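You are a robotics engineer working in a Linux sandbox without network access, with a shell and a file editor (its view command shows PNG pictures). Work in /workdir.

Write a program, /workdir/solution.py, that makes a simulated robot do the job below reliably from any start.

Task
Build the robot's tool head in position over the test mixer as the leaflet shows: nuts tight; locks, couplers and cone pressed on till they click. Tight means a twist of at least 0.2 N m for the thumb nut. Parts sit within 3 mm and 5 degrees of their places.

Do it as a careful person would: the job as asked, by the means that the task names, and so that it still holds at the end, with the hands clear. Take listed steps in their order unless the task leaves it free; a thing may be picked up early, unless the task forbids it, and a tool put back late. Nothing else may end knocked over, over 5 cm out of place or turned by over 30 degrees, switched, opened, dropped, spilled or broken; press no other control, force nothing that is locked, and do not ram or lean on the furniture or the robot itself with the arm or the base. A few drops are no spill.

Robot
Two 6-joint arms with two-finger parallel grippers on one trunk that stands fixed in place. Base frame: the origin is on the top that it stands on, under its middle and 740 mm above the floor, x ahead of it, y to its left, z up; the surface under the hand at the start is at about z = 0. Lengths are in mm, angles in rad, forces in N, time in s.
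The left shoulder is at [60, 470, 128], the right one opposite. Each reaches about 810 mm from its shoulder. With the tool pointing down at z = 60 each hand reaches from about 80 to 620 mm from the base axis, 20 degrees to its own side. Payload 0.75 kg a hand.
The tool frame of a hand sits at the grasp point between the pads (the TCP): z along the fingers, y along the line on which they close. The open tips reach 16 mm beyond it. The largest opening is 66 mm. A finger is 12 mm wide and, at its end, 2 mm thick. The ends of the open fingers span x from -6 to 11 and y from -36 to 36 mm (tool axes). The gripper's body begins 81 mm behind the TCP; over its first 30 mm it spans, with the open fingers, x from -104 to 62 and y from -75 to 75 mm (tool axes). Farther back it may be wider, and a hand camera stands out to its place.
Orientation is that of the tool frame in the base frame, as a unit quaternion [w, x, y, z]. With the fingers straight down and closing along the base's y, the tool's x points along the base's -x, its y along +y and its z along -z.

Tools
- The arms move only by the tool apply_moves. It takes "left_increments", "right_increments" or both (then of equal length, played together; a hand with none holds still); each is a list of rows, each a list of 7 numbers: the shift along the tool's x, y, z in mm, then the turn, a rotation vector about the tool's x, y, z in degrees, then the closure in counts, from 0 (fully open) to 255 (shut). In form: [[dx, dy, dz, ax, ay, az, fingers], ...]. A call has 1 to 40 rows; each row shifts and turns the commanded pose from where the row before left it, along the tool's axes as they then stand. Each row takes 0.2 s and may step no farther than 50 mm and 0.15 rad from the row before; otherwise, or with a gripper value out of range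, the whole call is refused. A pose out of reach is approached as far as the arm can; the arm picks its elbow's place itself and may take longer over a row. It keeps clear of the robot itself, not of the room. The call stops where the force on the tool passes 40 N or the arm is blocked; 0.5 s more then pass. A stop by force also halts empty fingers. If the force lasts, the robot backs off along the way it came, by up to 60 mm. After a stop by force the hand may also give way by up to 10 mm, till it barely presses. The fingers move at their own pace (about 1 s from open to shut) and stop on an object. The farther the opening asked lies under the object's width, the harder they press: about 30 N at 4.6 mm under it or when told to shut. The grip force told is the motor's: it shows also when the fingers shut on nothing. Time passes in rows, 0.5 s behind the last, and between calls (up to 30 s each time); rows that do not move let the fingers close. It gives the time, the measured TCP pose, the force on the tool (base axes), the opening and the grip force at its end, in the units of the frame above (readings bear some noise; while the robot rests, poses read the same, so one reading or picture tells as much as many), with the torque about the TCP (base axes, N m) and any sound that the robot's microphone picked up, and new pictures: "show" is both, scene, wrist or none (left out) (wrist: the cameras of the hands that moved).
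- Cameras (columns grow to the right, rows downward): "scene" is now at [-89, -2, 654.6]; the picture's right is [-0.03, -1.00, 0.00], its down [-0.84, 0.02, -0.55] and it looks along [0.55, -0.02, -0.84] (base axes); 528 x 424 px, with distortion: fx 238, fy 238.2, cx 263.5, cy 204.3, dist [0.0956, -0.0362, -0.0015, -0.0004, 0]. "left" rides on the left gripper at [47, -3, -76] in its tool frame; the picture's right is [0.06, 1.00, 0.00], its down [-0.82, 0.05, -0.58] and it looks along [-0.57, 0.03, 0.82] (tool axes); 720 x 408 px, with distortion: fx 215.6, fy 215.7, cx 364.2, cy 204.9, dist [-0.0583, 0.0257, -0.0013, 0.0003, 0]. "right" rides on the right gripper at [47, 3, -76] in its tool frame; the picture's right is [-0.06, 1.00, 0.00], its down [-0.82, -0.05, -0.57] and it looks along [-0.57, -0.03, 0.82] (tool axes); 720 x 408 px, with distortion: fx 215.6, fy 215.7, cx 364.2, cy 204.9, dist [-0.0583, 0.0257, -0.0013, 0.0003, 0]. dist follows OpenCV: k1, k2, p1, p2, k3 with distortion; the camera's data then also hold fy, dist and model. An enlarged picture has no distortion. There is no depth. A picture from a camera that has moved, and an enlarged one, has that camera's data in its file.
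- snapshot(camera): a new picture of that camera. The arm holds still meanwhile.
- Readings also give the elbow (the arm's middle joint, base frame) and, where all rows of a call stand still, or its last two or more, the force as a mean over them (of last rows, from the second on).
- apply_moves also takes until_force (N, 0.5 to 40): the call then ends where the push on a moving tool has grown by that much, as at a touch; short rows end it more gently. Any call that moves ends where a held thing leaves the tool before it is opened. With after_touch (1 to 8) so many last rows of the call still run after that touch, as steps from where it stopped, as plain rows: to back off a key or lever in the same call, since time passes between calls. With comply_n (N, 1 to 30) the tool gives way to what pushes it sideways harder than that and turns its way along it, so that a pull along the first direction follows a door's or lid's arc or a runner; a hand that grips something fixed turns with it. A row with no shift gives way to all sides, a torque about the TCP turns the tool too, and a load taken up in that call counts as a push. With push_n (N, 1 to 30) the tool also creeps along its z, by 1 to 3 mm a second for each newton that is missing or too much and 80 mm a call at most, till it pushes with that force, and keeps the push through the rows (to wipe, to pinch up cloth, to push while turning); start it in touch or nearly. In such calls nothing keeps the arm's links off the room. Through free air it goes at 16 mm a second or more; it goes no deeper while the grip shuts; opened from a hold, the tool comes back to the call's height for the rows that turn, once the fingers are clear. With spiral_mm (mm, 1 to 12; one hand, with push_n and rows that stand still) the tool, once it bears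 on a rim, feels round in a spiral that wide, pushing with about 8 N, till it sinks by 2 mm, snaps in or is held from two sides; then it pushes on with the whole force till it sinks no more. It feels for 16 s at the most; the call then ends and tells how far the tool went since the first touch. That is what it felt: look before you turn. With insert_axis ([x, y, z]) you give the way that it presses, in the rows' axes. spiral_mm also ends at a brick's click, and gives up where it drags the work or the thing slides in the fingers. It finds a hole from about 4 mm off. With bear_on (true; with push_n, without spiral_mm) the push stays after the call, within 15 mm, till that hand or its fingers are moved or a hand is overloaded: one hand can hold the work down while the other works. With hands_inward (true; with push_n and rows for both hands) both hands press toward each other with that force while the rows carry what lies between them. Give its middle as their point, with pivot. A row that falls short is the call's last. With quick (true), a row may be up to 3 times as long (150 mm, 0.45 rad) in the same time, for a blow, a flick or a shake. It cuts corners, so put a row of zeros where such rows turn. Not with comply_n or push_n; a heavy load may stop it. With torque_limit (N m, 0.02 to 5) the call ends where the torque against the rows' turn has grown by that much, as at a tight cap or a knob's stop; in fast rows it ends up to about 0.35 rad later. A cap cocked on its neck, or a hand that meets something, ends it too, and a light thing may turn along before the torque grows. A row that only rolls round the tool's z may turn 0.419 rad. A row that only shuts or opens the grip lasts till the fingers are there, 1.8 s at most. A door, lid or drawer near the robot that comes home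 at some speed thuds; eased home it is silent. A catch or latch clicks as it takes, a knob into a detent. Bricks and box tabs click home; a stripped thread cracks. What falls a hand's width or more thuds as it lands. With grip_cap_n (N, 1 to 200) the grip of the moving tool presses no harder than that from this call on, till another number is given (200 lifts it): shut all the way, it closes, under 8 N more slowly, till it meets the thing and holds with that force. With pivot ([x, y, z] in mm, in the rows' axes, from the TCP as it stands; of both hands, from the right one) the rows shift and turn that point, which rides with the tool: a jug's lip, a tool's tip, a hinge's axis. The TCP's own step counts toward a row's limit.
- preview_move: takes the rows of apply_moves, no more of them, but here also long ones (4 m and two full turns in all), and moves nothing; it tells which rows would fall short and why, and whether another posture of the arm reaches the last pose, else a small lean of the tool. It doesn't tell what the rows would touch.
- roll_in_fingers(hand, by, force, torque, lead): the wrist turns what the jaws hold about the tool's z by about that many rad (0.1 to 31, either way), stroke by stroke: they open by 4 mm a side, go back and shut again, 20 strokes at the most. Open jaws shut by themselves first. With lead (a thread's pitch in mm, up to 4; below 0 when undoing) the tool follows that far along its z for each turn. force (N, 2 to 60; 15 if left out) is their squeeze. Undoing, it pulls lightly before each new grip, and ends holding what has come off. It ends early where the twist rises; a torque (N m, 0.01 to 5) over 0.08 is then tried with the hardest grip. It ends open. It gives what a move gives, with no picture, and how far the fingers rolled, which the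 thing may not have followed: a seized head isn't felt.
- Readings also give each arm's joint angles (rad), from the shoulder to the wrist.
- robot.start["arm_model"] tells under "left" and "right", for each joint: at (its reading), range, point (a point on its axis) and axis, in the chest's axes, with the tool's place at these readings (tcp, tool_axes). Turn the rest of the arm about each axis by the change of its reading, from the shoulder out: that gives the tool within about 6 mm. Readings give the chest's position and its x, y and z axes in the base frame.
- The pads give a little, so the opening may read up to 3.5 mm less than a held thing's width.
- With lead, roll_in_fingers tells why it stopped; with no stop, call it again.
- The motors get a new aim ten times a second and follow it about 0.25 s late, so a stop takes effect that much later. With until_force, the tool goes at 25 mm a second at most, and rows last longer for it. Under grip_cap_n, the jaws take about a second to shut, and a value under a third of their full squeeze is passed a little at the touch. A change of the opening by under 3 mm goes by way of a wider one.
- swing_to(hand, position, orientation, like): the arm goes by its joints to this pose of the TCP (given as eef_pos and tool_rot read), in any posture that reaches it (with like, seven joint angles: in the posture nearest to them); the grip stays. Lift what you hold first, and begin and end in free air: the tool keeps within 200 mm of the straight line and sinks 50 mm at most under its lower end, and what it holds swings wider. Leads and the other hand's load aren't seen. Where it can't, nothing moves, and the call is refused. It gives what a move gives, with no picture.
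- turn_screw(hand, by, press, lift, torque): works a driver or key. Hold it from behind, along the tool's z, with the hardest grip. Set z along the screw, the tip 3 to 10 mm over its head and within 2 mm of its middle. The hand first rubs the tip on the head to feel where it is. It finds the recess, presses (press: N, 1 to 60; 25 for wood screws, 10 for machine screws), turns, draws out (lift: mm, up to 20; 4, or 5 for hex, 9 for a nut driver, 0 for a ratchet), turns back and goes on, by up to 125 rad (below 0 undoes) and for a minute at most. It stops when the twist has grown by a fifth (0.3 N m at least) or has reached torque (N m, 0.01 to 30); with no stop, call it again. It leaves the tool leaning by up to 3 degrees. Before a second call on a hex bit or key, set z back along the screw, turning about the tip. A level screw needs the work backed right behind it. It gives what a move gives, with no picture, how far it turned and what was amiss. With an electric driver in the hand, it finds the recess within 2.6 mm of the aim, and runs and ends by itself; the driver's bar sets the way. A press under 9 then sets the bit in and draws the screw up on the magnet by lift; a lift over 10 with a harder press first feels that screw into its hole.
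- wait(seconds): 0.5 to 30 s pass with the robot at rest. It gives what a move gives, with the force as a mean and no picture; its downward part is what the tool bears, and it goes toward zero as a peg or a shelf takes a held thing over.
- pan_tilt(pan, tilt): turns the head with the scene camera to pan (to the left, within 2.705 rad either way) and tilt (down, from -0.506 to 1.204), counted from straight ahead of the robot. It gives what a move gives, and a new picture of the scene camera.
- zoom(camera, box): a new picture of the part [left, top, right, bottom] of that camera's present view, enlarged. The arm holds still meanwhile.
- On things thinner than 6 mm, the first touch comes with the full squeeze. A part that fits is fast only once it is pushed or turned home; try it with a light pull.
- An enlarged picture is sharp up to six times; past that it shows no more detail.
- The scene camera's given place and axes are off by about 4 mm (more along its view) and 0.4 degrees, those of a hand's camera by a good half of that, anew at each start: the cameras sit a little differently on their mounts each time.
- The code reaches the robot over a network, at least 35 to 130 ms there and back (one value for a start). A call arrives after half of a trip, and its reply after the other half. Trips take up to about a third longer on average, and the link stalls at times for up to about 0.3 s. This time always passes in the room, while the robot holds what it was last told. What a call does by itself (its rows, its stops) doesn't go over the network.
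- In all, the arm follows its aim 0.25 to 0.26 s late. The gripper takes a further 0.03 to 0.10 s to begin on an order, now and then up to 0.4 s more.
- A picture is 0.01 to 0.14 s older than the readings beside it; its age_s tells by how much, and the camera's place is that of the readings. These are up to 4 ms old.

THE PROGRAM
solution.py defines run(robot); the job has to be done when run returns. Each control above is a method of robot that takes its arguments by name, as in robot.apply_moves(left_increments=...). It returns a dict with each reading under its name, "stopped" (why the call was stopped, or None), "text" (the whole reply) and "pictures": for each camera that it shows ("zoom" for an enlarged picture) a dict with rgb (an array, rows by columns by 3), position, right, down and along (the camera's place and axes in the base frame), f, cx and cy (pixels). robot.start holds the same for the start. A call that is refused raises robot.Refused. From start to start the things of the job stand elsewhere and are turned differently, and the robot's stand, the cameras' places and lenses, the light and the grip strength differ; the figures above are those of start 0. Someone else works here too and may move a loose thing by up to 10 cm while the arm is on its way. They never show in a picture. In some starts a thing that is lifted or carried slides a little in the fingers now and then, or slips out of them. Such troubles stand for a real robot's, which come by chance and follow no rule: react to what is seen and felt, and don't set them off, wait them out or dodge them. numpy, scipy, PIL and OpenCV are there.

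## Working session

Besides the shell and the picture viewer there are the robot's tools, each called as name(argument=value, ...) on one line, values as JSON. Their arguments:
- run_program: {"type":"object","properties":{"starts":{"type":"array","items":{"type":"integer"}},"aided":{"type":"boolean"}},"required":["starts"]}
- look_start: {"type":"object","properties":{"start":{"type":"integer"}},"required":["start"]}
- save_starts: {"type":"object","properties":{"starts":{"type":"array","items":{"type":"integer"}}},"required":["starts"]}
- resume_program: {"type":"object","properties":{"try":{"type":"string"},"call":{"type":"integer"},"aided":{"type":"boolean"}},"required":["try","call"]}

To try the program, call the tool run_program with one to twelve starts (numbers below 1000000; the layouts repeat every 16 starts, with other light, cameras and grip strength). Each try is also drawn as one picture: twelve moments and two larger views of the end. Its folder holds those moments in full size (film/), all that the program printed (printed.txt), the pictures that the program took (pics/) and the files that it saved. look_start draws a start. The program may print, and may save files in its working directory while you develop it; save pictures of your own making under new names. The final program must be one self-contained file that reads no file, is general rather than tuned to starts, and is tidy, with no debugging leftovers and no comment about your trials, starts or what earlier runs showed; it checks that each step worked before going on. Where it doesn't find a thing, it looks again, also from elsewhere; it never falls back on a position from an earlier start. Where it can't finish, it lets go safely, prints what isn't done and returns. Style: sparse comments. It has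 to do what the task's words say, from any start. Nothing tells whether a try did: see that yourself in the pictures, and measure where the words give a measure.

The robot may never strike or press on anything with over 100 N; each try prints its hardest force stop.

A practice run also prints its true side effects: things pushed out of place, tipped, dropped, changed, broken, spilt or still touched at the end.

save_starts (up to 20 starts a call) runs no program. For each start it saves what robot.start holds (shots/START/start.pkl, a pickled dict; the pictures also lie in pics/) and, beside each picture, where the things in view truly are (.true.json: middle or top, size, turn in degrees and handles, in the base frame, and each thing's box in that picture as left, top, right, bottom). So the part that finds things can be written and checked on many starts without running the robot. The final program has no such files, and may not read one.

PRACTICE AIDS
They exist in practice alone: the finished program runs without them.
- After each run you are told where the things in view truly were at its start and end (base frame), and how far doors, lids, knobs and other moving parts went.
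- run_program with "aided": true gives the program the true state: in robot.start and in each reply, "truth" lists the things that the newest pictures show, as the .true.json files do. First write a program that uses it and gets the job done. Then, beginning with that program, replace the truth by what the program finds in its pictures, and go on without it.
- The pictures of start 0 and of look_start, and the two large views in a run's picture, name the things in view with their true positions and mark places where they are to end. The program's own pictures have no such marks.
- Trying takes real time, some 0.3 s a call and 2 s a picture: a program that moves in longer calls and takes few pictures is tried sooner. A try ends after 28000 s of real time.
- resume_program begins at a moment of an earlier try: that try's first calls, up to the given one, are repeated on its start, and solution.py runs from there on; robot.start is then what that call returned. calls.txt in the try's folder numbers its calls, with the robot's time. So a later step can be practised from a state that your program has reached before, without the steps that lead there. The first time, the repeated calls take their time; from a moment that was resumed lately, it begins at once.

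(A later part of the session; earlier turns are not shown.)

```bash
cd /workdir; cat src/e_arm.py src/f_plan.py
```

```text
from d_survey import *  #dev


# ---------------------------------------------------------------- arms

UPPER_ARM, FOREARM, HAND = 305.9, 300.0, 199.8
JOINT_LOW = np.array([-2.2, -1.7, 0.42, -1.4, 0.3, -2.95])
JOINT_HIGH = np.array([2.2, 1.18, 2.95, 1.4, 2.12, 2.95])
AXES = 2, 1, 1, 2, 1, 2
GIVE = np.array([0, 5, 5, 25, 25, 0]) * 1e-6
WIDEST = 66.0
DOWN = np.diag([-1.0, 1.0, -1.0])

# Sections of a finger (z; x from, to; y from, to beyond its tip's inner face) and of the rest of the hand.
FINGER_SECTIONS = (16, -1, 9.5, 0, 2), (-14, -12, 15.5, 3, 15.5), (-50, -31, 28, 4, 27), (-81, -31, 30, 4, 27)
HAND_BLOCKS = ((-22, 33, 75, -105, -81), (42, 62, 10, -100, -77), (-122, -22, 40, -150, -103),
               (-35, 45, 50, -235, -105))


def upright(yaw, lean):
    """The tool's axes when it points down and then leans toward yaw, its camera trailing."""
    return about_z(yaw) @ about_y(-lean) @ DOWN


def loft(a, b, step):
    """Points on the skin of the solid between two sections."""
    a, b = np.array(a, float), np.array(b, float)
    spans = abs(a[0] - b[0]), max(a[2] - a[1], b[2] - b[1]), max(a[4] - a[3], b[4] - b[3])
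    grid = np.stack(np.meshgrid(*(np.linspace(0, 1, int(s / step) + 2) for s in spans)), -1).reshape(-1, 3)
    t, u, v = grid[(grid % 1 == 0).any(1)].T
    z, x0, x1, y0, y1 = (a + np.outer(t, b - a)).T
    return np.c_[x0 + u * (x1 - x0), y0 + v * (y1 - y0), z]


def skin(shape, step=10):
    boxes = [(c - h, c + h) for kind, c, h, _ in shape if kind in ('block', 'rod')]
    return np.vstack([loft((a[2], a[0], b[0], a[1], b[1]), (b[2], a[0], b[0], a[1], b[1]), step) for a, b in boxes])


FINGER_PIECES = [loft(a, b, step) for a, b, step in zip(FINGER_SECTIONS, FINGER_SECTIONS[1:], (4, 7, 9))]
HAND_POINTS = np.vstack([loft((z0, x0, x1, -y, y), (z1, x0, x1, -y, y), 9 if z1 > -100 else 20)
                         for x0, x1, y, z0, z1 in HAND_BLOCKS])


def fingers(opening):
    return [(P + [0, opening / 2, 0]) * [1, s, 1] for s in SIDES for P in FINGER_PIECES]


def finger_edges(opening):
    edges = []
    for s in SIDES:
        front, back = np.array([[9.2, s * opening / 2, 16], [-0.7, s * opening / 2, 16]])
        outer = front + [0, s * 1.63, 0]
        edges += [wire(front, back), wire(outer, outer + [5.68, s * 13.73, -30]),
                  wire(back, back + [-10.77, s * 2.97, -30])]
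    return edges


class Arm:
    """Moves a hand to true poses.

    error holds what lies between the readings and the truth: joint offsets, sag, the base's and the camera's
    seat, and a rest that holds only near the present posture. A joint trails its command by an amount
    between two bounds, depending on which way it last went.
    """

    ERROR = np.r_[[0.03] * 6, 1e-5, 3e-5, 5e-5, 5e-5, 7, 7, 4, 0.003, 0.003, [0.8] * 3, [0.005] * 3,
                  [0.5] * 3, [0.003] * 3]

    def __init__(self, robot, side):
        self.robot, self.side = robot, side
        sign = 1 if side == 'left' else -1
        self.shoulder = np.array([60.0, sign * 470, 128])
        self.rest = pose((270, sign * 560, 290), DOWN)
        self.camera = Camera(robot, side)
        self.error, self.cov = np.zeros(len(self.ERROR)), np.diag(self.ERROR ** 2)
        self.error[6:8] = -1.5e-5, -4e-5
        self.trail = np.array([(-2.5, -8, -13, -2.5, -3, -1.5), (2, 5, 2, 2, 2, 2.5)]) / 1000
        self.q, self.counts, self.load, self.held = None, 0, None, None
        self.added, self.sounds, self.idle_twists = np.zeros(6), [], [0.06]
        self.note(robot.start)
        self.command = self.read
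        self.mount = inv(self.read) @ Picture(robot.start['pictures'][side]).cam
        self.mount[:3, 3] = 47, -3 * sign, -76
        self.given_mount = self.mount

    def links(self, q):
        """The frames of the six joints, the last one moved out to the TCP."""
        frames, T = [], pose(self.shoulder)
        for angle, axis, length in zip(q, AXES, (0, 0, UPPER_ARM, FOREARM, 0, HAND)):
            T = T @ pose((0, 0, length), spin(np.eye(3)[axis] * angle))
            frames.append(T)
        return frames

    def joints(self, T):
        wrist = T[:3, 3] - HAND * T[:3, 2] - self.shoulder
        bend = np.arccos(np.clip((wrist @ wrist - UPPER_ARM ** 2 - FOREARM ** 2) / (2 * UPPER_ARM * FOREARM), -1, 1))
        turn = np.arctan2(wrist[1], wrist[0])
        dip = np.arctan2(norm(wrist[:2]), wrist[2]) - np.arctan2(FOREARM * np.sin(bend), UPPER_ARM + FOREARM * np.cos(bend))
        M = (spin([0, 0, turn]) @ spin([0, dip + bend, 0])).T @ T[:3, :3]
        return np.array([turn, dip, bend, np.arctan2(M[1, 2], M[0, 2]), np.arccos(np.clip(M[2, 2], -1, 1)),
                         np.arctan2(M[2, 1], -M[2, 0])])

    def levers(self, q, along):
        """The levers on the joints of a weight on the tool's axis."""
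        frames = self.links(q)
        axes = np.array([F[:3, axis] for F, axis in zip(frames, AXES)])
        arms = carry(frames[5], (0, 0, along)) - np.array(frames)[:, :3, 3]
        return axes[:, 0] * arms[:, 1] - axes[:, 1] * arms[:, 0]

    def bent(self, q, error):
        return error[:6] + np.r_[0, error[6:10], 0] * self.levers(q, -90)

    def ends(self, error):
        base = pose(self.shoulder) @ twist(np.r_[error[10:15], 0]) @ pose(-self.shoulder)
        return base, twist(error[15:21] + error[21:])

    def truly(self, error):
        base, tip = self.ends(error)
        return base @ self.links(self.q + self.bent(self.q, error))[5] @ tip

    def readings_for(self, T):
        base, tip = self.ends(self.error)
        q = self.joints(inv(base) @ T @ inv(tip))
        return q - self.bent(q, self.error)

    def slack(self, T):
        """How far the nearest joint would be from its limit."""
        base, tip = self.ends(self.error)
        q = self.joints(inv(base) @ T @ inv(tip))
        if q[2] < 0.05:
            return -1.0
        q = q - self.error[:6]
        return min((q - JOINT_LOW).min(), (JOINT_HIGH - q).min())

    def overreach(self, T):
        """By how many degrees the tool has to lean outward for its point to be within reach."""
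        base, tip = self.ends(self.error)
        wrist = carry(inv(base) @ T @ inv(tip), (0, 0, -HAND)) - self.shoulder
        span = (UPPER_ARM + FOREARM) * np.cos((JOINT_LOW[2] + self.error[2] + 0.07) / 2)
        return max(0.0, norm(wrist) - span) / 2.7

    def within_reach(self, T):
        out = T[:2, 3] - self.shoulder[:2]
        lean = np.radians(min(25, self.overreach(T)))
        return pose(T[:3, 3], spin(np.array([out[1], -out[0], 0]) / norm(out) * lean) @ T[:3, :3])

    def note(self, reply):
        w, x, y, z = reply[self.side + '_tool_rot']
        self.reply, self.opening = reply, reply[self.side + '_gripper_width']
        self.force = np.array(reply[self.side + '_wrist_force'])
        self.sounds += re.findall(r'\w+', ' '.join(re.findall(r'heard:(.*)', reply['text'])))
        self.note_pose(pose(reply[self.side + '_eef_pos'], Rotation.from_quat([x, y, z, w]).as_matrix()))

    def note_pose(self, read):
        self.read, q = read, self.joints(read)
        if self.q is not None:
            keep = np.r_[np.ones(21), np.full(6, 0.97 * np.exp(-norm(q - self.q) / 0.6))]
            self.error = self.error * keep
            self.cov = self.cov * np.outer(keep, keep) + np.diag((1 - keep ** 2) * self.ERROR ** 2)
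        self.q = q
        self.tool = self.truly(self.error)

    @property
    def part(self):
        return self.tool @ self.held

    @property
    def weight(self):
        return self.load.kind.weight if self.load else 0.0

    @property
    def twist(self):
        """The torque with which the last joint turns the tool, its friction included."""
        return float(-self.read[:3, 2] @ self.reply[self.side + '_wrist_torque'])

    def swing(self, T):
        p, (x, y, z, w) = T[:3, 3].round(1), Rotation.from_matrix(T[:3, :3]).as_quat().round(3).tolist()
        self.note(self.robot.swing_to(hand=self.side, position=p.tolist(), orientation=[w, x, y, z]))
        self.command, self.added = pose(p, Rotation.from_quat([x, y, z, w]).as_matrix()), np.zeros(6)

    def restart(self):
        """After a stop the robot counts from the measured pose, and adds the arm's sag by itself."""
        self.command, self.added = self.read, self.bounds(self.q, 0).mean(0)

    def regain(self):
        if self.added.any():
            self.swing(self.links(self.joints(self.command) + self.added)[5])

    def took(self, reply):
        """Notes a reply, and tells whether the call went as it was asked."""
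        self.note(reply)
        stopped, short = reply['stopped'], 'out of reach' in reply['text']
        if stopped or short:
            self.restart()
        DEV.reply(self, reply)  #dev
        if self.load and (self.opening < self.load.kind.width - 8 or stopped and 'left the' in stopped):
            name, self.load = self.load.kind.name, None
            raise Trouble(f'the {name} slipped from the fingers')
        return not (stopped or short)

    def send(self, commands, **how):
        rows = []
        for T in commands:
            step = twist_of(inv(self.command) @ T)
            shift, turn = step[:3].round(1), np.degrees(step[3:]).round(2)  # the robot's own resolution
            rows.append([*shift.tolist(), *turn.tolist(), self.counts])
            self.command = self.command @ pose(shift, spin(np.radians(turn)))
        return self.took(self.robot.apply_moves(**{self.side + '_increments': rows}, **how))

    def go(self, *goals, step=24.0, touching=False, **how):
        """Goes straight from one pose to the next, and tells whether it got through without a stop."""
        q, last = self.q, self.tool
        lead, commands, command = self.joints(self.command) + self.added - q, [], self.command
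        for goal in map(self.within_reach, goals):
            if self.slack(goal) < -0.08:
                raise Trouble(f'a pose is beyond the {self.side} arm')
            n = int(max(norm(goal[:3, 3] - last[:3, 3]) / step, norm(turn_of(inv(last) @ goal)) / 0.1)) + 1
            for i in range(n):
                ahead = self.readings_for(between(last, goal, (i + 1) / n))
                lead, q = np.clip(lead + 15 * (ahead - q), *self.bounds(ahead, self.weight)), ahead
                aim = self.links(q + lead - self.added)[5]
                gap = twist_of(inv(command) @ aim)
                parts = int(max(norm(gap[:3]) / 48, norm(gap[3:]) / 0.145)) + 1
                commands += [between(command, aim, (k + 1) / parts) for k in range(parts)]
                command = aim
            last = goal
        commands.append(command)
        for i in range(0, len(commands), 40):
            if not self.send(commands[i:i + 40], **how):
                return False
        if not touching:
            self.learn_trail(lead, q + lead - self.q)
        DEV.went(self, goals[-1], lead, q)  #dev
        return True

    def bounds(self, q, weight):
        reach = UPPER_ARM * np.sin(q[1]) + FOREARM * np.sin(q[1] + q[2])
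        return self.trail - np.outer((8.7e-5, 1.7e-5), np.eye(6)[1]) * reach + weight * GIVE * self.levers(q, 15)

    def learn_trail(self, lead, seen):
        low, high = self.bounds(self.q, self.weight)
        share = (lead - low) / (high - low)
        heavy = np.array([0, 1, 1, 0, 0, 0])
        rates = np.where(heavy, 0.35 * np.array([share < 0.1, share > 0.9]), 0.2)
        self.trail = self.trail + rates * np.clip(seen - lead, -0.01, 0.01)
        self.trail[0] = np.minimum(self.trail[0], self.trail[1] - 0.003)

    def move(self, *goals, **how):
        if not self.go(*goals, **how):
            raise Trouble(f'the {self.side} arm was held up: {self.reply["stopped"] or "out of reach"}')

    def miss(self, goal, points):
        """How far points of the tool are from where the goal has them: sideways at most, and upward."""
        off = np.atleast_2d(carry(self.tool, points) - carry(goal, points))
        return norm(off[:, :2], axis=1).max(), off[:, 2].mean()

    def settle(self, goal, points, within, tries=5):
        """Comes down to the pose, till the given points of the tool are that near their places sideways."""
        for attempt in range(tries):
            aside, high = self.miss(goal, points)
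            if aside < within * (1 + 0.15 * attempt) and abs(high) < 2:
                return
            self.move(*([raised(goal, 4)] if high < 3 else []), goal, step=8)
        aside, high = self.miss(goal, points)
        if aside > within + 2.5 or abs(high) > 4.5:
            raise Trouble(f'the {self.side} hand does not get to its place')

    def roll(self, angle, pivot, **how):
        """Turns the tool about a line along its z, and tells whether it got through."""
        n = int(abs(angle) / 0.14) + 1
        turns = [pose(pivot, spin([0, 0, angle * (i + 1) / n])) @ pose(-pivot) for i in range(n)]
        return self.send([self.command @ turn for turn in turns], **how)

    def open_to(self, opening, **how):
        counts = int(round(255 * (1 - np.clip(opening, 0, WIDEST) / WIDEST)))
        if counts != self.counts:
            self.counts = counts
            self.send([self.command], **how)

    def points(self, T, opening, load=None):
        """Points on the hand, on the underside of the forearm and on a load, with the tool at T."""
        elbow, wrist = (F[:3, 3] for F in self.links(self.joints(T))[2:4])
        forearm = np.linspace(elbow, wrist, 20)[:, None] + [(i, j, -35) for i in (-20, 0, 20) for j in (-20, 0, 20)]
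        own = np.vstack([*fingers(opening), HAND_POINTS, *([] if load is None else [load])])
        return np.vstack([carry(T, own), forearm.reshape(-1, 3)])

    def picture(self, points=None):
        pic = self.camera.take(None if points is None else carry(inv(self.tool @ self.mount), points))
        self.note_pose(pic.cam @ inv(self.given_mount))
        pic.cam = self.tool @ self.mount
        pic.mask = pic.covered([carry(self.tool, P[P[:, 2] > -62]) for P in fingers(self.opening)], 0.012 * pic.f)
        return pic

    def find_fingers(self, opening):
        """Measures where the camera sits from where it sees the fingertips."""
        self.open_to(opening)
        edges = finger_edges(self.opening)
        pic = self.camera.take(carry(inv(self.mount), [(5, s * (self.opening / 2 + 18), 10) for s in SIDES]))
        pic.cam = self.mount
        fit = Fit(pic, [(edges, np.eye(4))], [], np.eye(4), spread(3, 0), search=7)
        DEV.fit('fingers', pic, fit, [(edges, np.eye(4))], [])  #dev
        if fit.score > 0.6:
            self.mount = inv(fit.move) @ self.mount
        return fit.score > 0.6

    def observe(self, pic, things, others, loose=None, least=0.45, trusted=0.0):
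        """Lays things on a picture of this hand's camera, and corrects the arm's model and a loose thing by it.

        A fit that scores less than trusted is tried again without regard to the model.
        """
        frame, placed, cov = pose(things[0].middle), [t.placed for t in things], self.cov
        pic.cam = self.tool @ self.mount

        def seeming(error):
            return inv(frame) @ self.tool @ inv(self.truly(error)) @ frame

        A = np.array([twist_of(seeming(self.error + d)) / d.sum() for d in np.diag(self.ERROR / 100)]).T
        own = loose.cov if loose else np.zeros((6, 6))
        prior = A @ cov @ A.T + own
        sd, size = np.sqrt(np.diag(prior)), things[0].kind.radius
        guesses = [np.eye(6)[5] * sd[5] * k for k in ((0, -1.3, 1.3) if sd[5] * size > 3 else (0,))]
        fit = Fit(pic, placed, others, frame, prior, search=3 + 3 * sd[:3].max(),
                  reach=np.clip(1.5 * sd[3:].max() * size, 1.5, 8), guesses=guesses)
        if fit.score < trusted:
            guesses = [fit.x + (0, 0, 0, a, b, 0) for a, b in ((0, 0), (0.05, 0), (-0.05, 0), (0, 0.05), (0, -0.05))]
            free = Fit(pic, placed, others, frame, spread(25, 5), search=10, reach=4, guesses=guesses)
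            if free.score > max(0.6, fit.score + 0.05) and free.count > 150:
                for doubt in 0.001 * 3.0 ** np.arange(7):
                    if free.x @ inv(prior + free.cov) @ free.x > 12:
                        cov = self.cov + doubt * np.diag(self.ERROR ** 2)
                        prior = A @ cov @ A.T + own
                fit = Fit(pic, placed, others, frame, prior, reach=0.5, guesses=[free.x])
        DEV.fit(things[0].kind.name, pic, fit, placed, others)  #dev
        if fit.score < least or fit.x @ inv(prior) @ fit.x > 80:
            return False
        gain, own_gain = cov @ A.T @ inv(prior), own @ inv(prior)
        error, shift = self.error, np.zeros(6)
        for _ in range(3):
            rest = twist_of(twist(fit.x) @ inv(seeming(error) @ twist(shift)))
            error, shift = error + gain @ rest, shift + own_gain @ rest
        self.error, self.cov = error, cov - gain @ (prior - fit.cov) @ gain.T
        self.tool = self.truly(error)
        pic.cam = self.tool @ self.mount
        if loose:
            loose.T = frame @ twist(shift) @ inv(frame) @ loose.T
            loose.cov = own - 0.8 * own_gain @ (prior - fit.cov) @ own_gain.T
        return True
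from e_arm import *  #dev


# ---------------------------------------------------------------- planning

ROOM_LOW, ROOM_HIGH = np.array([-200, -800]), np.array([900, 800])
MARGINS = 2, 5, 9, 20
TRAVEL, HEADROOM = 3, 15
LEANS = 0, 10, 20, 30, 40, -15, -30
PAD = np.array([3.0, 0, 12])
ALIKE = np.array([30, 30, 30, 0.2, 0.2, 0.5])
ROBOT_PARTS = [rod(0, 0, 100, 0, 30), rod(0, 0, 64, 0, 700),
               *(part for s in SIDES for part in (rod(60, s * 470, 200, 0, 85), rod(60, s * 470, 144, 0, 180)))]


class Room:
    """Height maps of all that stands on the table, widened by each of the margins."""

    def __init__(self, strangers, solids):
        self.maps = []
        solids = sorted([*solids, *hulls(ROBOT_PARTS)], key=lambda P: P[:, 2].max())
        for margin, unknown in zip(MARGINS, strangers):
            heights = np.zeros(unknown.shape, np.float32)
            for P in solids:
                hull = cv2.convexHull((P[:, :2] - ROOM_LOW)[:, ::-1].round().astype(np.int32))
                cv2.fillConvexPoly(heights, hull, P[:, 2].max())
                cv2.polylines(heights, [hull], True, P[:, 2].max(), 2 * margin)
            self.maps.append(np.maximum(heights, unknown))

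    def under(self, level, P):
        x, y = np.clip((P[:, :2] - ROOM_LOW).round().astype(int), 0, ROOM_HIGH - ROOM_LOW - 1).T
        return self.maps[level][x, y]

    def lift(self, P, level=TRAVEL):
        """How far the points have to be raised to pass safely over everything."""
        return max(0.0, (self.under(level, P) + HEADROOM - P[:, 2]).max())

    def blocks(self, P):
        return (self.under(0, P) > P[:, 2] + 3).sum() > 5

    def roominess(self, P):
        """How many of the margins the points keep; the lowest of them may come close to what is below."""
        rise = 0.25 * (P[:, 2] - P[:, 2].min())
        for level, margin in enumerate(MARGINS):
            if (self.under(level, P) + np.minimum(margin, rise) - 0.5 > P[:, 2]).any():
                return level
        return len(MARGINS)


def turns(kind):
    return [pose(R=about_z(a)) for a in np.arange(0, 360, 360 / kind.ways if kind.ways else 15)]


def grips(kind):
    """Poses of the tool in a part's axes, with their leans."""
    pad = PAD * [0.2, 1, 1] if kind.fastens == 'thread' else PAD
    own = cKDTree(skin(kind.shape, 4))
    for lean in LEANS:
        for yaw in ((0,), (90, -90), (90,))[kind.ways]:
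            G = pose(R=upright(yaw, lean)) @ pose(-pad)
            G = raised(G, kind.tips - carry(G, FINGER_PIECES[0])[:, 2].min())
            if own.query(carry(G, HAND_POINTS))[0].min() > 6:
                yield G, lean


def pokes(kind):
    """Poses of the tool, in a round part's axes, that put the shut fingertips on its top."""
    for lean in LEANS:
        yield pose((-0.15 * kind.face[0] * np.sign(lean), 0, kind.height), upright(0, lean)) @ pose((-4, 0, -16.5)), lean


def opening_for(kind):
    return min(WIDEST, kind.width + 11)


def from_base(arm, P):
    """How far the points are from where the robot stops short of its own base."""
    low = P[P[:, 2] < 90]
    return (norm(low[:, :2] - arm.shoulder[:2], axis=1) - 116 + 0.5 * np.maximum(25 - low[:, 2], 0)).min(initial=99)


def above(arm, T, height):
    """The pose from which the hand comes down to T; it slants in where the arm's base is near."""
    out = T[:3, 3] - arm.shoulder
    slope = 0.5 * np.clip((175 - norm(out[:2])) / 25, 0, 1) * (T[2, 3] < 60)
    return pose(np.r_[slope * min(height, 60) * out[:2] / norm(out[:2]), height]) @ T


def posture_cost(arm, T):
    slack = arm.slack(T)
    q = arm.joints(T)
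    return 10 * max(0, 0.3 - slack) + 3 * max(0, 1 - q[2]) + 0.25 * abs(q[5]) if slack > 0.03 else np.inf


def beside(arm, room, T, opening, load):
    """The nearest pose beside T from which the hand can rise over everything, or None."""
    P = arm.points(T, opening, load)
    for far in (20, 45):
        for a in np.radians(np.arange(0, 360, 45)):
            shift = far * np.array([np.cos(a), np.sin(a), 0])
            S = pose(shift) @ T
            if (arm.overreach(raised(S, room.lift(P + shift))) < 10 and arm.slack(S) > 0
                    and all(room.lift(P + share * shift, 0) < HEADROOM - 5 for share in (0.25, 0.5, 0.75, 1))):
                return S
    return None


def room_cost(arm, room, T, opening, load, rise):
    """How awkward a pose is to come down to and to leave, or infinity."""
    P = arm.points(T, opening)
    roomy, base = room.roominess(P), from_base(arm, P)
    if not roomy or base < -3:
        return np.inf
    lift = room.lift(arm.points(T, opening, load)) if base > 25 else 80
    if arm.overreach(raised(T, lift)) > 15 and beside(arm, room, raised(T, rise), opening, load) is not None:
        lift, roomy = rise, 1
    top = above(arm, T, max(rise + 20, lift))
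    low, high = arm.overreach(above(arm, T, rise)), arm.overreach(top)
    if low > 3 or high > 15 or arm.slack(arm.within_reach(top)) < 0:
        return np.inf
    if base <= 25 and not room.roominess(arm.points(above(arm, T, 30), opening)):
        return np.inf
    return (0, 4, 1.5, 0.5, 0)[roomy] + 2 * low + high / 3 + max(0, 20 - base) / 3


def best_pose(arm, room, kind, T, G, rise, opening, banned=()):
    """The cost of the best way to hold a part with grip G where it stands at T, and the part's pose for it."""
    load = carry(inv(G), skin(kind.shape))
    options = [T @ turn for turn in turns(kind)]
    costs = [posture_cost(arm, P @ G) + sum(4 for B in banned if norm(twist_of(inv(B) @ P @ G) / ALIKE) < 1)
             for P in options]
    best = np.inf, None
    for i in np.argsort(costs):
        if costs[i] < best[0]:
            cost = costs[i] + room_cost(arm, room, options[i] @ G, opening, load, rise)
            if cost < best[0]:
                best = cost, options[i]
    return best


def route(arm, room, goal):
    """Poses that lead the hand and its load over everything to the goal."""
    load = carry(arm.held, skin(arm.load.kind.shape)) if arm.load else None
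    ends = arm.tool, goal

    def clear_of_tall(T):
        hemmed = arm.overreach(raised(T, room.lift(arm.points(T, arm.opening, load)))) > 15
        S = beside(arm, room, T, arm.opening, load) if hemmed else None
        return T if S is None else S

    start, goal = map(clear_of_tall, ends)
    qa, qb = arm.joints(start), arm.joints(goal)
    n = int(max(norm(goal[:3, 3] - start[:3, 3]) / 20, np.abs(qb - qa).max() / 0.085)) + 2
    shares = np.linspace(0, 1, n)

    def lift_for(T):
        lift = room.lift(arm.points(T, arm.opening, load))
        if arm.overreach(raised(T, lift)):
            lift += room.lift(arm.points(arm.within_reach(raised(T, lift)), arm.opening, load))
        return lift

    best = None
    for bow, ahead in (0, 0), (-50, 0), (50, 0), (50, 1), (-110, 0), (110, 0), (110, 1), (-110, 1), (-180, 0):
        poses = []
        for s in shares:
            p = start[:3, 3] + s * (goal[:3, 3] - start[:3, 3])
            out = np.eye(3)[0] if ahead else (p - arm.shoulder) * [1, 1, 0]
            poses.append(pose(p + bow * np.sin(np.pi * s) * out / norm(out), arm.links(qa + s * (qb - qa))[5][:3, :3]))
        z = np.array([T[2, 3] for T in poses])
        need = z + [lift_for(T) for T in poses]
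        need = np.array([need[max(0, i - 1):i + 2].max() if 0 < i < n - 1 else need[i] for i in range(n)])
        need = np.minimum(np.maximum.accumulate(need), np.maximum.accumulate(need[::-1])[::-1])
        poses = [raised(T, dz) for T, dz in zip(poses, need - z)]
        near = min(norm(T[:2, 3] - arm.shoulder[:2]) for T in poses[1:])
        cost = need.max() + 0.2 * abs(bow) + 3 * max(0, 170 - near) + 3 * max(map(arm.overreach, poses))
        if min(arm.slack(arm.within_reach(T)) for T in poses) > -0.06 and (best is None or cost < best[0]):
            best = cost, poses
        if best and best[0] < max(need[0], need[-1]) + 20 + 0.2 * abs(bow):
            break
    if best is None:
        raise Trouble(f'the {arm.side} arm finds no free way')
    poses = [ends[0], *([] if start is ends[0] else [start]), *best[1], goal, *([] if goal is ends[1] else [ends[1]])]
    legs = np.diff([T[:3, 3] for T in poses], axis=0)
    legs /= norm(legs, axis=1, keepdims=True) + 1e-6
    sharp = np.r_[norm(np.diff(legs, axis=0), axis=1) > 0.8, False]
    return [T for T, corner in zip(poses[1:], sharp) for _ in range(1 + corner)]
```

```bash
cd /workdir; cat src/g_table.py src/h_hands.py
```

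```text
from f_plan import *  #dev


# ---------------------------------------------------------------- the table

WANTED = (FINGER, FINGER, SENSOR, SENSOR, COUPLER, COUPLER, PLATE, BODY, BAR, VIAL, CONE, LOCK, LOCK, NUT, NUT,
          SLEEVE, SLEEVE)
TABLE_LOW, TABLE_HIGH = np.array([0, -720]), np.array([700, 720])
Hold = namedtuple('Hold', 'cost arm grip at')
Carry = namedtuple('Carry', 'cost arm grip start end')


def on_table(p):
    return 20 < p[0] < 620 and abs(p[1]) < 660 and norm([p[0] - 60, abs(p[1]) - 470]) > 108 and norm(p[:2]) > 60


class Table:
    """What stands where. The dock, as it is first seen, anchors all other places."""

    def __init__(self, robot):
        self.robot, self.head = robot, Camera(robot, 'scene')
        self.dock = self.tray = self.strangers = None
        self.loose, self.built = [], []

    @property
    def assembly(self):
        return [self.dock, *self.built]

    @property
    def things(self):
        return [t for t in (self.dock, self.tray, *self.built, *self.loose) if t]

    def missing(self):
        kinds = list(WANTED)
        for thing in self.loose + self.built:
            kinds.remove(thing.kind)
        return kinds

    def room(self, *without):
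        return Room(self.strangers, [P for t in self.things if t not in without for P in t.solids])

    def others(self, *without):
        near = without[0].T[:2, 3]
        return [t.placed for t in self.things if t not in without and norm(t.T[:2, 3] - near) < 150 + t.kind.radius]

    def add_missing(self, pictures, low, high):
        """Looks in the pictures for the parts whose places are not known."""
        top = TopView(pictures, np.maximum(low, TABLE_LOW), np.minimum(high, TABLE_HIGH))
        tray = self.tray.T[:2, 3]
        over_tray = TopView(pictures, tray - 180, tray + 180)
        for kind in self.missing():
            T = None
            if kind.sunk:
                T = over_tray.find(kind, self.things, lambda p: norm(p[:2] - tray) < 110, TRAY_TOP - kind.sunk)
            if T is None:
                T = top.find(kind, self.things, on_table)
            if T is not None:
                self.loose.append(Thing(kind, T))
                DEV.say('found', kind.name, T[:3, 3], yaw_of(T))  #dev

    def survey(self):
        """Finds the things with the head's camera; the arms have to be out of its view."""
        self.robot.pan_tilt(pan=0.0, tilt=1.0)
        whole = self.head.take()
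        tiles = [carry(inv(whole.cam), cube((270, y, 0), np.array([190, 120, 0]))) for y in (-380, 380, 0)]
        pictures = [whole, *(self.head.take(tile) for tile in tiles)]
        if not self.tray:
            top = TopView(pictures, TABLE_LOW, TABLE_HIGH)
            self.dock = self.dock or self.fixture(top, DOCK)
            self.tray = self.fixture(top, TRAY)
        before, self.loose = self.loose, [t for t in self.loose if t.T[2, 3] > TRAY_TOP]
        self.add_missing(pictures, TABLE_LOW, TABLE_HIGH)
        for old in [t for t in before if t not in self.loose]:
            same = [t for t in self.loose if t.kind is old.kind and norm(t.T[:3, 3] - old.T[:3, 3]) < 7]
            if same:
                self.loose.remove(same[0])
            if same or old.kind in self.missing():
                self.loose.append(old)
        unknown = TopView(pictures, ROOM_LOW, ROOM_HIGH).strangers(self.things)
        self.strangers = [cv2.dilate(unknown, np.ones((2 * margin + 1,) * 2)) for margin in MARGINS]

    def fixture(self, top, kind):
        T = top.find(kind, self.things, on_table)
        if T is None:
            raise Trouble(f'the {kind.name} is not to be seen')
        DEV.say('found', kind.name, T[:3, 3], yaw_of(T))  #dev
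        return Thing(kind, T)

    def spots(self, room, kind, arms):
        """Free places to set a part down, those first that both arms reach best."""
        foot = skin(kind.shape)
        places = [pose((x, y, 0), about_z(yaw)) for x in range(110, 440, 25) for y in range(-400, 401, 25)
                  for yaw in (range(0, 360 // kind.ways, 45) if kind.ways else (0,))]
        free = [T for T in places if not room.under(TRAVEL, carry(T, foot)).any()]
        return sorted(free, key=lambda T: max(abs(norm(T[:2, 3] - arm.shoulder[:2]) - 330) for arm in arms)
                      + max(0, 165 - norm(T[:2, 3])))

    def spot_for(self, arm):
        """A free place for the part in this hand."""
        kind, room = arm.load.kind, self.room()
        for spot in self.spots(room, kind, [arm]):
            cost, at = best_pose(arm, room, kind, spot, inv(arm.held), 40, opening_for(kind))
            if cost < 4:
                return at
        raise Trouble(f'there is no room for the {kind.name}')

    def plan(self, arms, thing, seat, banned):
        """The cheapest way to carry a thing to its seat, or else to a free spot from where it gets there."""
        kind, room = thing.kind, self.room(thing)

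        def holds(T, rise, leaning, choices):
            found = []
            for arm, (G, lean) in choices:
                cost, at = best_pose(arm, room, kind, T, G, rise, opening_for(kind), banned)
                found.append(Hold(cost + leaning * (lean / 15) ** 2 if lean else cost, arm, G, at))
            return found

        def best_carry(starts, ends):
            return min((Carry(a.cost + b.cost, a.arm, a.grip, a.at, b.at) for a, b in zip(starts, ends)),
                       key=lambda c: c.cost)

        choices = [(arm, grip) for grip in grips(kind) for arm in arms]
        picks = holds(thing.T, max(40, thing.caught + 6), 0.2, choices)
        puts = holds(seat, kind.entry + 4, np.inf if kind.fastens == 'thread' else 0.8, choices)
        best = best_carry(picks, puts)
        DEV.log('  plan', kind.name, 'picks', np.array([h.cost for h in picks]), 'puts', np.array([h.cost for h in puts]))  #dev
        first, second = (min(range(len(choices)), key=lambda i: side[i].cost) for side in (picks, puts))
        least = picks[first].cost + puts[second].cost + 3
        if best.cost > least + 1:
            for spot in self.spots(room, kind, [choices[first][0], choices[second][0]])[:40]:
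                stops = holds(spot, 40, 0.2, choices)
                leg = best_carry(picks, stops)
                cost = leg.cost + best_carry(stops, puts).cost + 3
                if cost < best.cost:
                    best = leg._replace(cost=cost)
                if best.cost < least + 1:
                    break
        return best
from g_table import *  #dev


# ---------------------------------------------------------------- looking and handling

class Hands:
    def __init__(self, robot):
        self.robot, self.table = robot, Table(robot)
        self.arms = [Arm(robot, 'right'), Arm(robot, 'left')]

    def heard(self, sound):
        return sum(arm.sounds.count(sound) for arm in self.arms)

    def park(self, arm):
        if norm(arm.tool[:3, 3] - arm.rest[:3, 3]) > 40:
            self.travel(arm, arm.rest)

    def travel(self, arm, goal):
        if goal is not arm.rest:
            self.park(self.arms[arm is self.arms[0]])
        arm.regain()
        arm.move(*route(arm, self.table.room(), goal), step=30)

    def viewpoint(self, arm, point, swing=0):
        """A pose from which the hand's camera overlooks the point."""
        toward = point[:2] - arm.shoulder[:2]
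        yaw = np.degrees(np.arctan2(toward[1], toward[0])) + swing
        room = self.table.room()
        for back in (30, 70, 110, 150, 190, 230):
            T = pose((*point[:2], max(190, point[2] + 90)), about_z(yaw)) @ pose((-back, 0, 0), DOWN)
            T = raised(T, room.lift(arm.points(T, WIDEST)))
            if arm.slack(T) > 0.15 and norm(T[:2, 3] - arm.shoulder[:2]) > 190:
                return T
        return None

    def overlook(self, point):
        """Takes the nearer hand to where it sees the point."""
        arm = self.arms[int(point[1] > 0)]
        goal = self.viewpoint(arm, point)
        if goal is None:
            return None
        self.travel(arm, goal)
        arm.open_to(WIDEST)
        return arm

    def calibrate(self, arm):
        """Learns how the arm truly stands, from views of the large things."""
        table = self.table
        if not any(arm.find_fingers(opening) for opening in (40, 55, 25)):
            raise Trouble(f"the {arm.side} hand's camera does not make out the fingers")
        arm.open_to(WIDEST)
        large = [t for t in table.things if t.kind.radius > 60 and t is not table.dock and t.kind is not BAR]
        near = min(large, key=lambda t: norm(t.T[:3, 3] - arm.shoulder))
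        seen = 0
        for mark, swing in (near, 0), (table.dock, 0), (table.dock, 45), (table.dock, -45), (near, -60), (near, 60):
            goal = self.viewpoint(arm, mark.middle, swing)
            if goal is not None:
                self.travel(arm, goal)
                pic = arm.picture(cube(mark.middle, np.array([1, 1, 0]) * (mark.kind.radius + (0 if seen else 60))))
                seen += arm.observe(pic, [mark], table.others(mark), None if mark is table.dock else mark,
                                    trusted=mark.kind.radius > 100)
        if seen < 3:
            raise Trouble(f"the {arm.side} hand's camera does not make out the things")

    def search(self):
        """Looks with the hands' cameras for parts that the head's camera does not find."""
        behind_dock = carry(self.table.dock.T, [(90, -100, 0), (90, 100, 0)])
        for point in *behind_dock, *(np.array([x, y, 0.0]) for y in (-250, -500, 250, 500, 0) for x in (420, 200)):
            if self.table.missing() and (arm := self.overlook(point)):
                self.table.add_missing([arm.picture()], point[:2] - 220, point[:2] + 220)

    def sight(self, arm, thing, margin):
        pic = arm.picture(cube(thing.middle, np.ptp(np.vstack(thing.solids), axis=0) / 2 + [margin, margin, 0]))
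        if not arm.observe(pic, [thing], self.table.others(thing), thing):
            self.table.loose.remove(thing)
            raise Trouble(f'the {thing.kind.name} is not where it was')

    def sight_load(self, arm, pic):
        """Corrects where the part sits in the fingers."""
        load, frame = [(arm.load.kind.shape, arm.part)], arm.tool @ pose(PAD)
        others = [t.placed for t in self.table.assembly]
        snug = Fit(pic, load, others, frame, spread((0.6, 0.4, 0.4), (0.4, 0.7, 0.5)), search=2)
        slid = Fit(pic, load, others, frame, spread((3, 0.4, 4), (0.4, 8, 0.5)), search=10, reach=3)
        fit = slid if slid.score > snug.score + 0.2 and slid.count > 40 else snug
        DEV.log('  slid', slid.score, slid.x * [1, 1, 1, 57.3, 57.3, 57.3], 'snug', snug.score)  #dev
        DEV.fit('held ' + arm.load.kind.name, pic, fit, load, others)  #dev
        if np.abs(fit.x * [1, 1, 1, 57.3, 57.3, 57.3]).max() > 1.5: DEV.say('SLID', fit.score, fit.x * [1, 1, 1, 57.3, 57.3, 57.3])  #dev
        if fit.score > 0.4:
            arm.held = inv(arm.tool) @ fit.move @ arm.part

    def close_look(self, arm):
        kind = arm.load.kind
        pic = arm.picture(np.vstack([carry(arm.part, kind.corners), cube(carry(arm.part, (0, 0, -15)), 35)]))
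        self.sight_load(arm, pic)
        return pic

    def sight_assembly(self, arm, pic, extra):
        things = self.table.assembly
        return arm.observe(pic, things, [*self.table.others(*things), *extra], least=0.35, trusted=0.6)

    def pick(self, thing, way):
        arm, kind = way.arm, thing.kind
        grip = inv(thing.T) @ way.start @ way.grip
        over = kind.face[2] - kind.tips
        self.travel(arm, above(arm, thing.T @ grip, over + 50))
        arm.open_to(opening_for(kind))
        self.sight(arm, thing, 40)
        arm.move(above(arm, thing.T @ grip, over + 7), step=15)
        self.sight(arm, thing, 12)
        arm.settle(above(arm, thing.T @ grip, over + 7), PAD, 1.5)
        arm.move(thing.T @ grip, step=6)
        arm.settle(thing.T @ grip, PAD, 1.2, tries=2)
        arm.open_to(0)
        DEV.say('gripped', kind.name, arm.opening)  #dev
        self.table.loose.remove(thing)
        if not -5 < arm.opening - kind.width < 2:
            self.let_go(arm, kind)
            raise Trouble(f'the fingers did not close well on the {kind.name}')
        off = twist_of(pose(-PAD) @ inv(arm.tool) @ thing.T @ grip @ pose(PAD)) * [1, 0, 1, 0, 1, 0]
        arm.load, arm.held = thing, pose(PAD) @ twist(off) @ pose(-PAD) @ inv(way.grip)
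        DEV.log('  off', off * [1, 1, 1, 57.3, 57.3, 57.3])  #dev
        arm.move(above(arm, arm.tool, thing.caught + 6), step=5)
        arm.move(above(arm, arm.tool, 45), step=12)

    def let_go(self, arm, kind):
        arm.load = None
        arm.open_to(opening_for(kind))
        arm.go(above(arm, arm.tool, kind.face[2] - kind.tips + 12), step=8)

    def set_down(self, arm, spot):
        kind = arm.load.kind
        self.travel(arm, raised(spot, 16) @ inv(arm.held))
        self.close_look(arm)
        arm.go(raised(spot, -2) @ inv(arm.held), step=4, touching=True)
        self.table.loose.append(Thing(kind, pose((*arm.part[:2, 3], 0), about_z(yaw_of(arm.part)))))
        self.let_go(arm, kind)
```

```bash
cd /workdir; cat src/i_mount.py src/j_job.py
```

```text
from h_hands import *  #dev


# ---------------------------------------------------------------- mounting

STROKE, TIGHT = 1.4, 0.26


def pair(x, y, z):
    return [(x, s * y, z) for s in SIDES]


def height(arm, seat):
    return arm.part[2, 3] - seat[2, 3]


class Fitter(Hands):
    def mount(self, arm, seat):
        """Puts the held part on its seat."""
        kind, clicks = arm.load.kind, self.heard('snap')
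        for _ in range(3):
            self.line_up(arm, seat)
            if self.insert(arm, seat):
                break
            self.withdraw(arm, seat)
        else:
            raise Trouble(f'the {kind.name} does not go in')
        if kind.fastens == 'click':
            self.press(arm, seat @ inv(arm.held), clicks)
        arm.go(raised(arm.tool, 0.5), step=3, touching=True)
        self.let_go(arm, kind)
        thing = self.inspect(arm, kind, seat)
        if thing not in self.table.built:
            raise Trouble(f'the {kind.name} did not stay on its seat')
        thing.fast |= self.heard('snap') > clicks and kind.fastens == 'click'

    def line_up(self, arm, seat):
        """Brings the held part to just over its mate."""
        kind = arm.load.kind
        hover = raised(seat, kind.entry + 20) @ inv(arm.held)
        asides = [(45, 90), (45, -90)] if kind.face[0] > 45 else [(0, 0)]
        views = [pose(hover[:3, :2] @ aside * [1, 1, 0]) @ hover for aside in asides]
        seen = False
        for view in sorted(views, key=lambda T: norm(T[:3, 3] - arm.tool[:3, 3])):
            if arm.overreach(view) < 15:
                self.travel(arm, view)
                pic = arm.picture(None if kind.ways else cube(seat[:3, 3], 70))
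                self.sight_load(arm, pic)
                seen |= self.sight_assembly(arm, pic, [(kind.shape, arm.part)])
        if not seen:
            raise Trouble('the dock is not to be seen')
        if arm.slack(seat @ inv(arm.held)) < 0 or self.table.room().blocks(arm.points(seat @ inv(arm.held), kind.width)):
            raise Trouble(f'the {kind.name} has slid too far in the fingers')
        if len(asides) > 1:
            self.travel(arm, raised(seat, kind.entry + 20) @ inv(arm.held))
        arm.move(raised(seat, kind.entry + 6) @ inv(arm.held), step=8)
        pic = self.close_look(arm)
        if len(asides) == 1:
            self.sight_assembly(arm, pic, [(kind.shape, arm.part)])
        feet = pair(0, 0.4 * kind.face[1] if kind.radius > 40 else 0, 0)
        arm.settle(raised(seat, kind.entry + 4) @ inv(arm.held), carry(arm.held, feet), 0.6)

    def insert(self, arm, seat):
        """Lowers the held part to where it rests, and tells whether it got there."""
        kind = arm.load.kind
        rest = THREAD if kind.fastens == 'thread' else 0
        for force in (10, 14, 17):
            self.lower(arm, seat, rest - 3)
            DEV.say('lowered', kind.name, arm.part[:3, 3] - seat[:3, 3])  #dev
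            if height(arm, seat) > rest + 2.5:
                down = arm.read[:3, :3].T @ (0, 0, -1)
                arm.send([arm.command] * 2, push_n=force, spiral_mm=3, insert_axis=down.tolist())
                arm.restart()
                DEV.say('felt', kind.name, arm.part[:3, 3] - seat[:3, 3])  #dev
            self.close_look(arm)
            DEV.say('stands', arm.part[:3, 3] - seat[:3, 3], float(tilt_of(arm.part)))  #dev
            if not rest + 3.5 < height(arm, seat) < kind.entry - 2.5:
                break
        return height(arm, seat) <= rest + 3.5

    @staticmethod
    def lower(arm, seat, end):
        """Lowers the held part in short stages, till it is at that height over its seat or is held up."""
        aim = height(arm, seat)
        while aim > end:
            aim = max(end, aim - 9)
            if not arm.go(raised(seat, aim) @ inv(arm.held), step=3, touching=True) or height(arm, seat) > aim + 5:
                break

    @staticmethod
    def withdraw(arm, seat):
        arm.go(raised(arm.tool, max(4, arm.load.kind.entry + 8 - height(arm, seat))), step=4, touching=True)

    def press(self, arm, goal, clicks):
        """Presses harder and harder on toward the goal, till something clicks."""
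        for depth in range(4, 28, 3):
            if self.heard('snap') > clicks or arm.force[2] > 26 or not arm.go(raised(goal, -depth), step=2, touching=True):
                break
        DEV.say('pressed', self.heard('snap') - clicks, depth, arm.force)  #dev

    def rise_of(self, arm, kind, seat):
        """Where a part stands on or over its seat, or None."""
        pic = arm.picture(cube(carry(seat, (0, 0, kind.height / 2)), max(45, kind.radius + 10) + np.array([0, 0, kind.entry / 2])))
        if not self.sight_assembly(arm, pic, [(kind.shape, seat)]):
            raise Trouble('the dock is not to be seen')
        others = [t.placed for t in self.table.assembly if norm(t.T[:3, 3] - seat[:3, 3]) > 1]
        best = None
        for rise in np.arange(0, kind.entry + 6, 5):
            T = raised(seat, rise)
            fit = Fit(pic, [(kind.shape, T)], others, T, spread((0.8, 0.8, 3), (1.5, 1.5, 1)), search=4)
            if fit.score > (best[0].score + 0.08 if best else 0.5):
                best = fit, T
        if best: DEV.fit('check ' + kind.name, pic, best[0], [(kind.shape, best[1])], others)  #dev
        if best: DEV.say('checked', kind.name, best[0].score, (best[0].move @ best[1])[:3, 3] - seat[:3, 3])  #dev
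        return best and best[0].move @ best[1]

    def inspect(self, arm, kind, seat):
        """Notes a part that is on its seat as built, and one that is caught above it as loose."""
        T = self.rise_of(arm, kind, seat)
        if T is None:
            return None
        rise = T[2, 3] - seat[2, 3]
        if rise < 2.8 + (THREAD if kind.fastens else 0):
            self.table.built.append(thing := Thing(kind, seat))
        else:
            self.table.loose.append(thing := Thing(kind, T))
            thing.caught, thing.cov = max(0, kind.entry - rise), spread(1, 1)
        return thing

    def reach_for(self, thing, tool_poses, opening):
        """The arm that best gets at a built part, and its pose there."""
        room = self.table.room(thing)
        holds = [Hold(cost + (lean / 15) ** 2, arm, G, at) for arm in self.arms for G, lean in tool_poses
                 for cost, at in [best_pose(arm, room, thing.kind, thing.T, G, 10, opening)]]
        best = min(holds, key=lambda h: h.cost)
        if best.cost == np.inf:
            raise Trouble(f'no hand gets at the {thing.kind.name}')
        return best.arm, best.at @ best.grip

    def push_home(self, thing):
        """Presses on a part with the fingertips."""
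        arm, goal = self.reach_for(thing, list(pokes(thing.kind)), 0)
        clicks = self.heard('snap')
        self.travel(arm, raised(goal, 30))
        self.sight_assembly(arm, arm.picture(cube(thing.middle, 70)), [])
        arm.open_to(0)
        arm.settle(raised(goal, 8), PAD, 1.0)
        self.press(arm, goal, clicks)
        arm.go(raised(goal, 30), step=8)
        arm.open_to(40)
        return self.heard('snap') > clicks

    def screw(self, nut):
        """Runs a nut down and tightens it, in short strokes; tells whether it is tight on its seat."""
        arm, _ = self.reach_for(nut, [(pose((0, 0, 22), DOWN), 0)], opening_for(NUT))
        out = nut.T[:2, 3] - arm.shoulder[:2]
        axes = upright(np.degrees(np.arctan2(out[1], out[0])), 0)
        over = pose(nut.T[:3, 3] + (0, 0, 40), axes)
        if norm(arm.tool[:3, 3] - over[:3, 3]) > 30:
            self.travel(arm, raised(over, 8))
        arm.open_to(opening_for(NUT))
        place = self.sight_nut(arm, nut, over)
        DEV.truth(arm, nut)  #dev
        for _ in range(45):
            centre = pose((*place[:2], nut.T[2, 3] + 21.5 + nut.thread / 2), axes)
            if (tight := self.stroke(arm, nut, centre)) is not None:
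                break
        DEV.truth(arm, nut)  #dev
        rise = self.sight_nut(arm, nut, over)[2] - nut.T[2, 3]
        nut.thread = np.clip(nut.thread, rise - 2.5, max(0, rise - 1))
        return bool(tight) and rise < 2.5

    def sight_nut(self, arm, nut, over):
        arm.move(raised(arm.tool, max(0, over[2, 3] - arm.tool[2, 3])), over, step=8)
        T = self.rise_of(arm, NUT, nut.T)
        if T is None:
            self.table.built.remove(nut)
            raise Trouble('a nut is not on its stud')
        return T[:3, 3]

    @staticmethod
    def stroke(arm, nut, centre):
        """One turn of the wrist with the nut in the fingers.

        Gives True once the nut bears the twist, False if it binds too early, and None while it goes on turning.
        """
        pivot = PAD * [1.3, 0, 0]
        arm.settle(centre @ pose(R=spin([0, 0, -STROKE / 2])) @ pose(-pivot), pivot + pair(0, 10, 0), 1.0, tries=3)
        arm.open_to(0)
        held, first, borne, going = carry(arm.tool, pivot), arm.q[5], 0, True
        while going and borne < 2 and (rest := first + STROKE - arm.q[5]) > 0.1:
            before, free = arm.q[5], 2 * np.pi * nut.thread - 1
            if free > 0.2:
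                going = arm.roll(min(rest, free), pivot, torque_limit=0.2)
                arm.idle_twists.append(arm.twist)
            else:
                going = arm.roll(0.05 if borne else 0.12, pivot)
                borne += arm.twist - np.median(arm.idle_twists) > TIGHT
            nut.thread -= (arm.q[5] - before) / (2 * np.pi)
            going &= abs(arm.opening - NUT.width) < 3 and norm(carry(arm.tool, pivot) - held) < 4
            DEV.say('twist', arm.opening, float(nut.thread), float(arm.q[5]), arm.twist, carry(arm.tool, pivot) - centre[:3, 3])  #dev
        arm.open_to(opening_for(NUT))
        if not going or borne == 2:
            return bool(going)
        arm.roll(first - arm.q[5], pivot)
        return None
from i_mount import *  #dev


# ---------------------------------------------------------------- the job

# The leaflet's steps: the part, what it goes on, and its seats on that.
STEPS = [
    (VIAL, DOCK, [(0, 0, CUP_FLOOR)]),
    (PLATE, DOCK, [(0, 0, POST_TOP)]),
    (FINGER, PLATE, pair(0, SLOTS, -36)),
    (LOCK, DOCK, pair(0, PINS, POST_TOP + 10)),
    (BODY, PLATE, [(0, 0, 10)]),
    (SENSOR, BODY, pair(*SENSOR_PORTS, 20.4)),
    (COUPLER, BODY, pair(*AIR_PORTS, 26.5)),
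    (SLEEVE, PLATE, pair(0, STUDS, 44)),
    (BAR, PLATE, [(0, 0, 64)]),
    (NUT, PLATE, pair(0, STUDS, 72)),
    (CONE, BAR, [(0, 0, 8)]),
]


class Job(Fitter):
    def __init__(self, robot):
        super().__init__(robot)
        self.banned, self.pops, self.tried_seat = [], 0, None

    def prepare(self):
        for arm in self.arms:
            arm.swing(arm.rest)
        self.table.survey()
        for arm in self.arms:
            self.calibrate(arm)
        self.search()

    def seats(self, parent, places):
        """The seats of a step that are still empty."""
        base = next(t for t in self.table.assembly if t.kind is parent)
        seats = [pose(carry(base.T, p), self.table.dock.T[:3, :3]) for p in places]
        return [T for T in seats if all(norm(t.T[:3, 3] - T[:3, 3]) > 4 for t in self.table.built)]

    def advance(self, kind, seats):
        """Takes one part of the kind to its seat, or nearer to it."""
        things = [t for t in self.table.loose if t.kind is kind]
        if not things:
            raise Trouble(f'no {kind.name} is to be seen')
        ways = [[self.table.plan(self.arms, t, seat, self.banned) for seat in seats] for t in things]
        order = min(permutations(range(len(seats)), len(things)),
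                    key=lambda order: sum(min(row[k].cost, 99) for row, k in zip(ways, order)))
        thing, way = min(((t, row[k]) for t, row, k in zip(things, ways, order)), key=lambda o: o[1].cost)
        if way.cost == np.inf:
            raise Trouble(f'no hand gets at the {kind.name}')
        DEV.say('carry', kind.name, way.arm.side, way.cost, thing.T[:3, 3], way.end[:3, 3], 'lean', float(180 - tilt_of(way.grip)))  #dev
        self.banned.append(way.start @ way.grip)
        self.pick(thing, way)
        self.banned[-1] = way.end @ way.grip
        if way.end[2, 3] > 0:
            self.tried_seat = kind, way.end
            self.mount(way.arm, way.end)
            self.tried_seat = None
        else:
            self.set_down(way.arm, way.end)
        self.banned.pop()

    def fasten(self):
        """Tightens or presses on what is not fast yet, and presses on again what may have come off."""
        for thing in self.table.built:
            if not thing.fast:
                thing.fast = self.screw(thing) if thing.kind.fastens == 'thread' else self.push_home(thing)
                if not thing.fast:
                    raise Trouble(f'the {thing.kind.name} is not fast')
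        off = self.heard('pop') - self.pops
        for thing in self.table.built:
            if off > 0 and thing.kind.fastens == 'click':
                off -= self.push_home(thing)
        self.pops = self.heard('pop')

    def clear_hand(self, arm):
        """Puts down what the hand holds, and takes it to its resting place."""
        if arm.load:
            kind = arm.load.kind
            if self.tried_seat and norm(arm.part[:2, 3] - self.tried_seat[1][:2, 3]) < 12:
                self.withdraw(arm, self.tried_seat[1])
            self.set_down(arm, self.table.spot_for(arm))
        if norm(arm.tool[:3, 3] - arm.rest[:3, 3]) > 40:
            arm.go(above(arm, arm.tool, np.clip(130 - arm.tool[2, 3], 20, 80)), step=10)
            self.park(arm)

    def recover(self):
        for arm in self.arms:
            self.clear_hand(arm)
        self.table.survey()
        if self.tried_seat and self.tried_seat[0] in self.table.missing():
            kind, seat = self.tried_seat
            self.inspect(self.overlook(carry(seat, (0, 0, kind.height))), kind, seat)
        self.tried_seat = None
        self.search()

    def do_step(self, kind, parent, places):
        troubles = 0
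        while True:
            try:
                if troubles % 2:
                    troubles += 1
                    self.recover()
                self.fasten()
                if not (seats := self.seats(parent, places)):
                    return
                self.advance(kind, seats)
            except (Trouble, self.robot.Refused) as trouble:
                DEV.say('TROUBLE', trouble)  #dev
                troubles += 1
                if troubles > 7:
                    raise

    def build(self):
        first = DEV.load(self, DEV.resume, globals()) if DEV.resume else None  #dev
        if first is None:  #dev
            self.prepare()  #dev
        for k, step in enumerate(STEPS):
            if k < (first or 0): continue  #dev
            DEV.save(self, k)  #dev
            if k >= DEV.stop: break  #dev
            self.do_step(*step)
        for arm in self.arms:
            self.park(arm)


def run(robot):
    robot = DEV.start(robot, globals())  #dev
    try:
        Job(robot).build()
    except (Trouble, robot.Refused) as trouble:
        print('Not done:', trouble)
```

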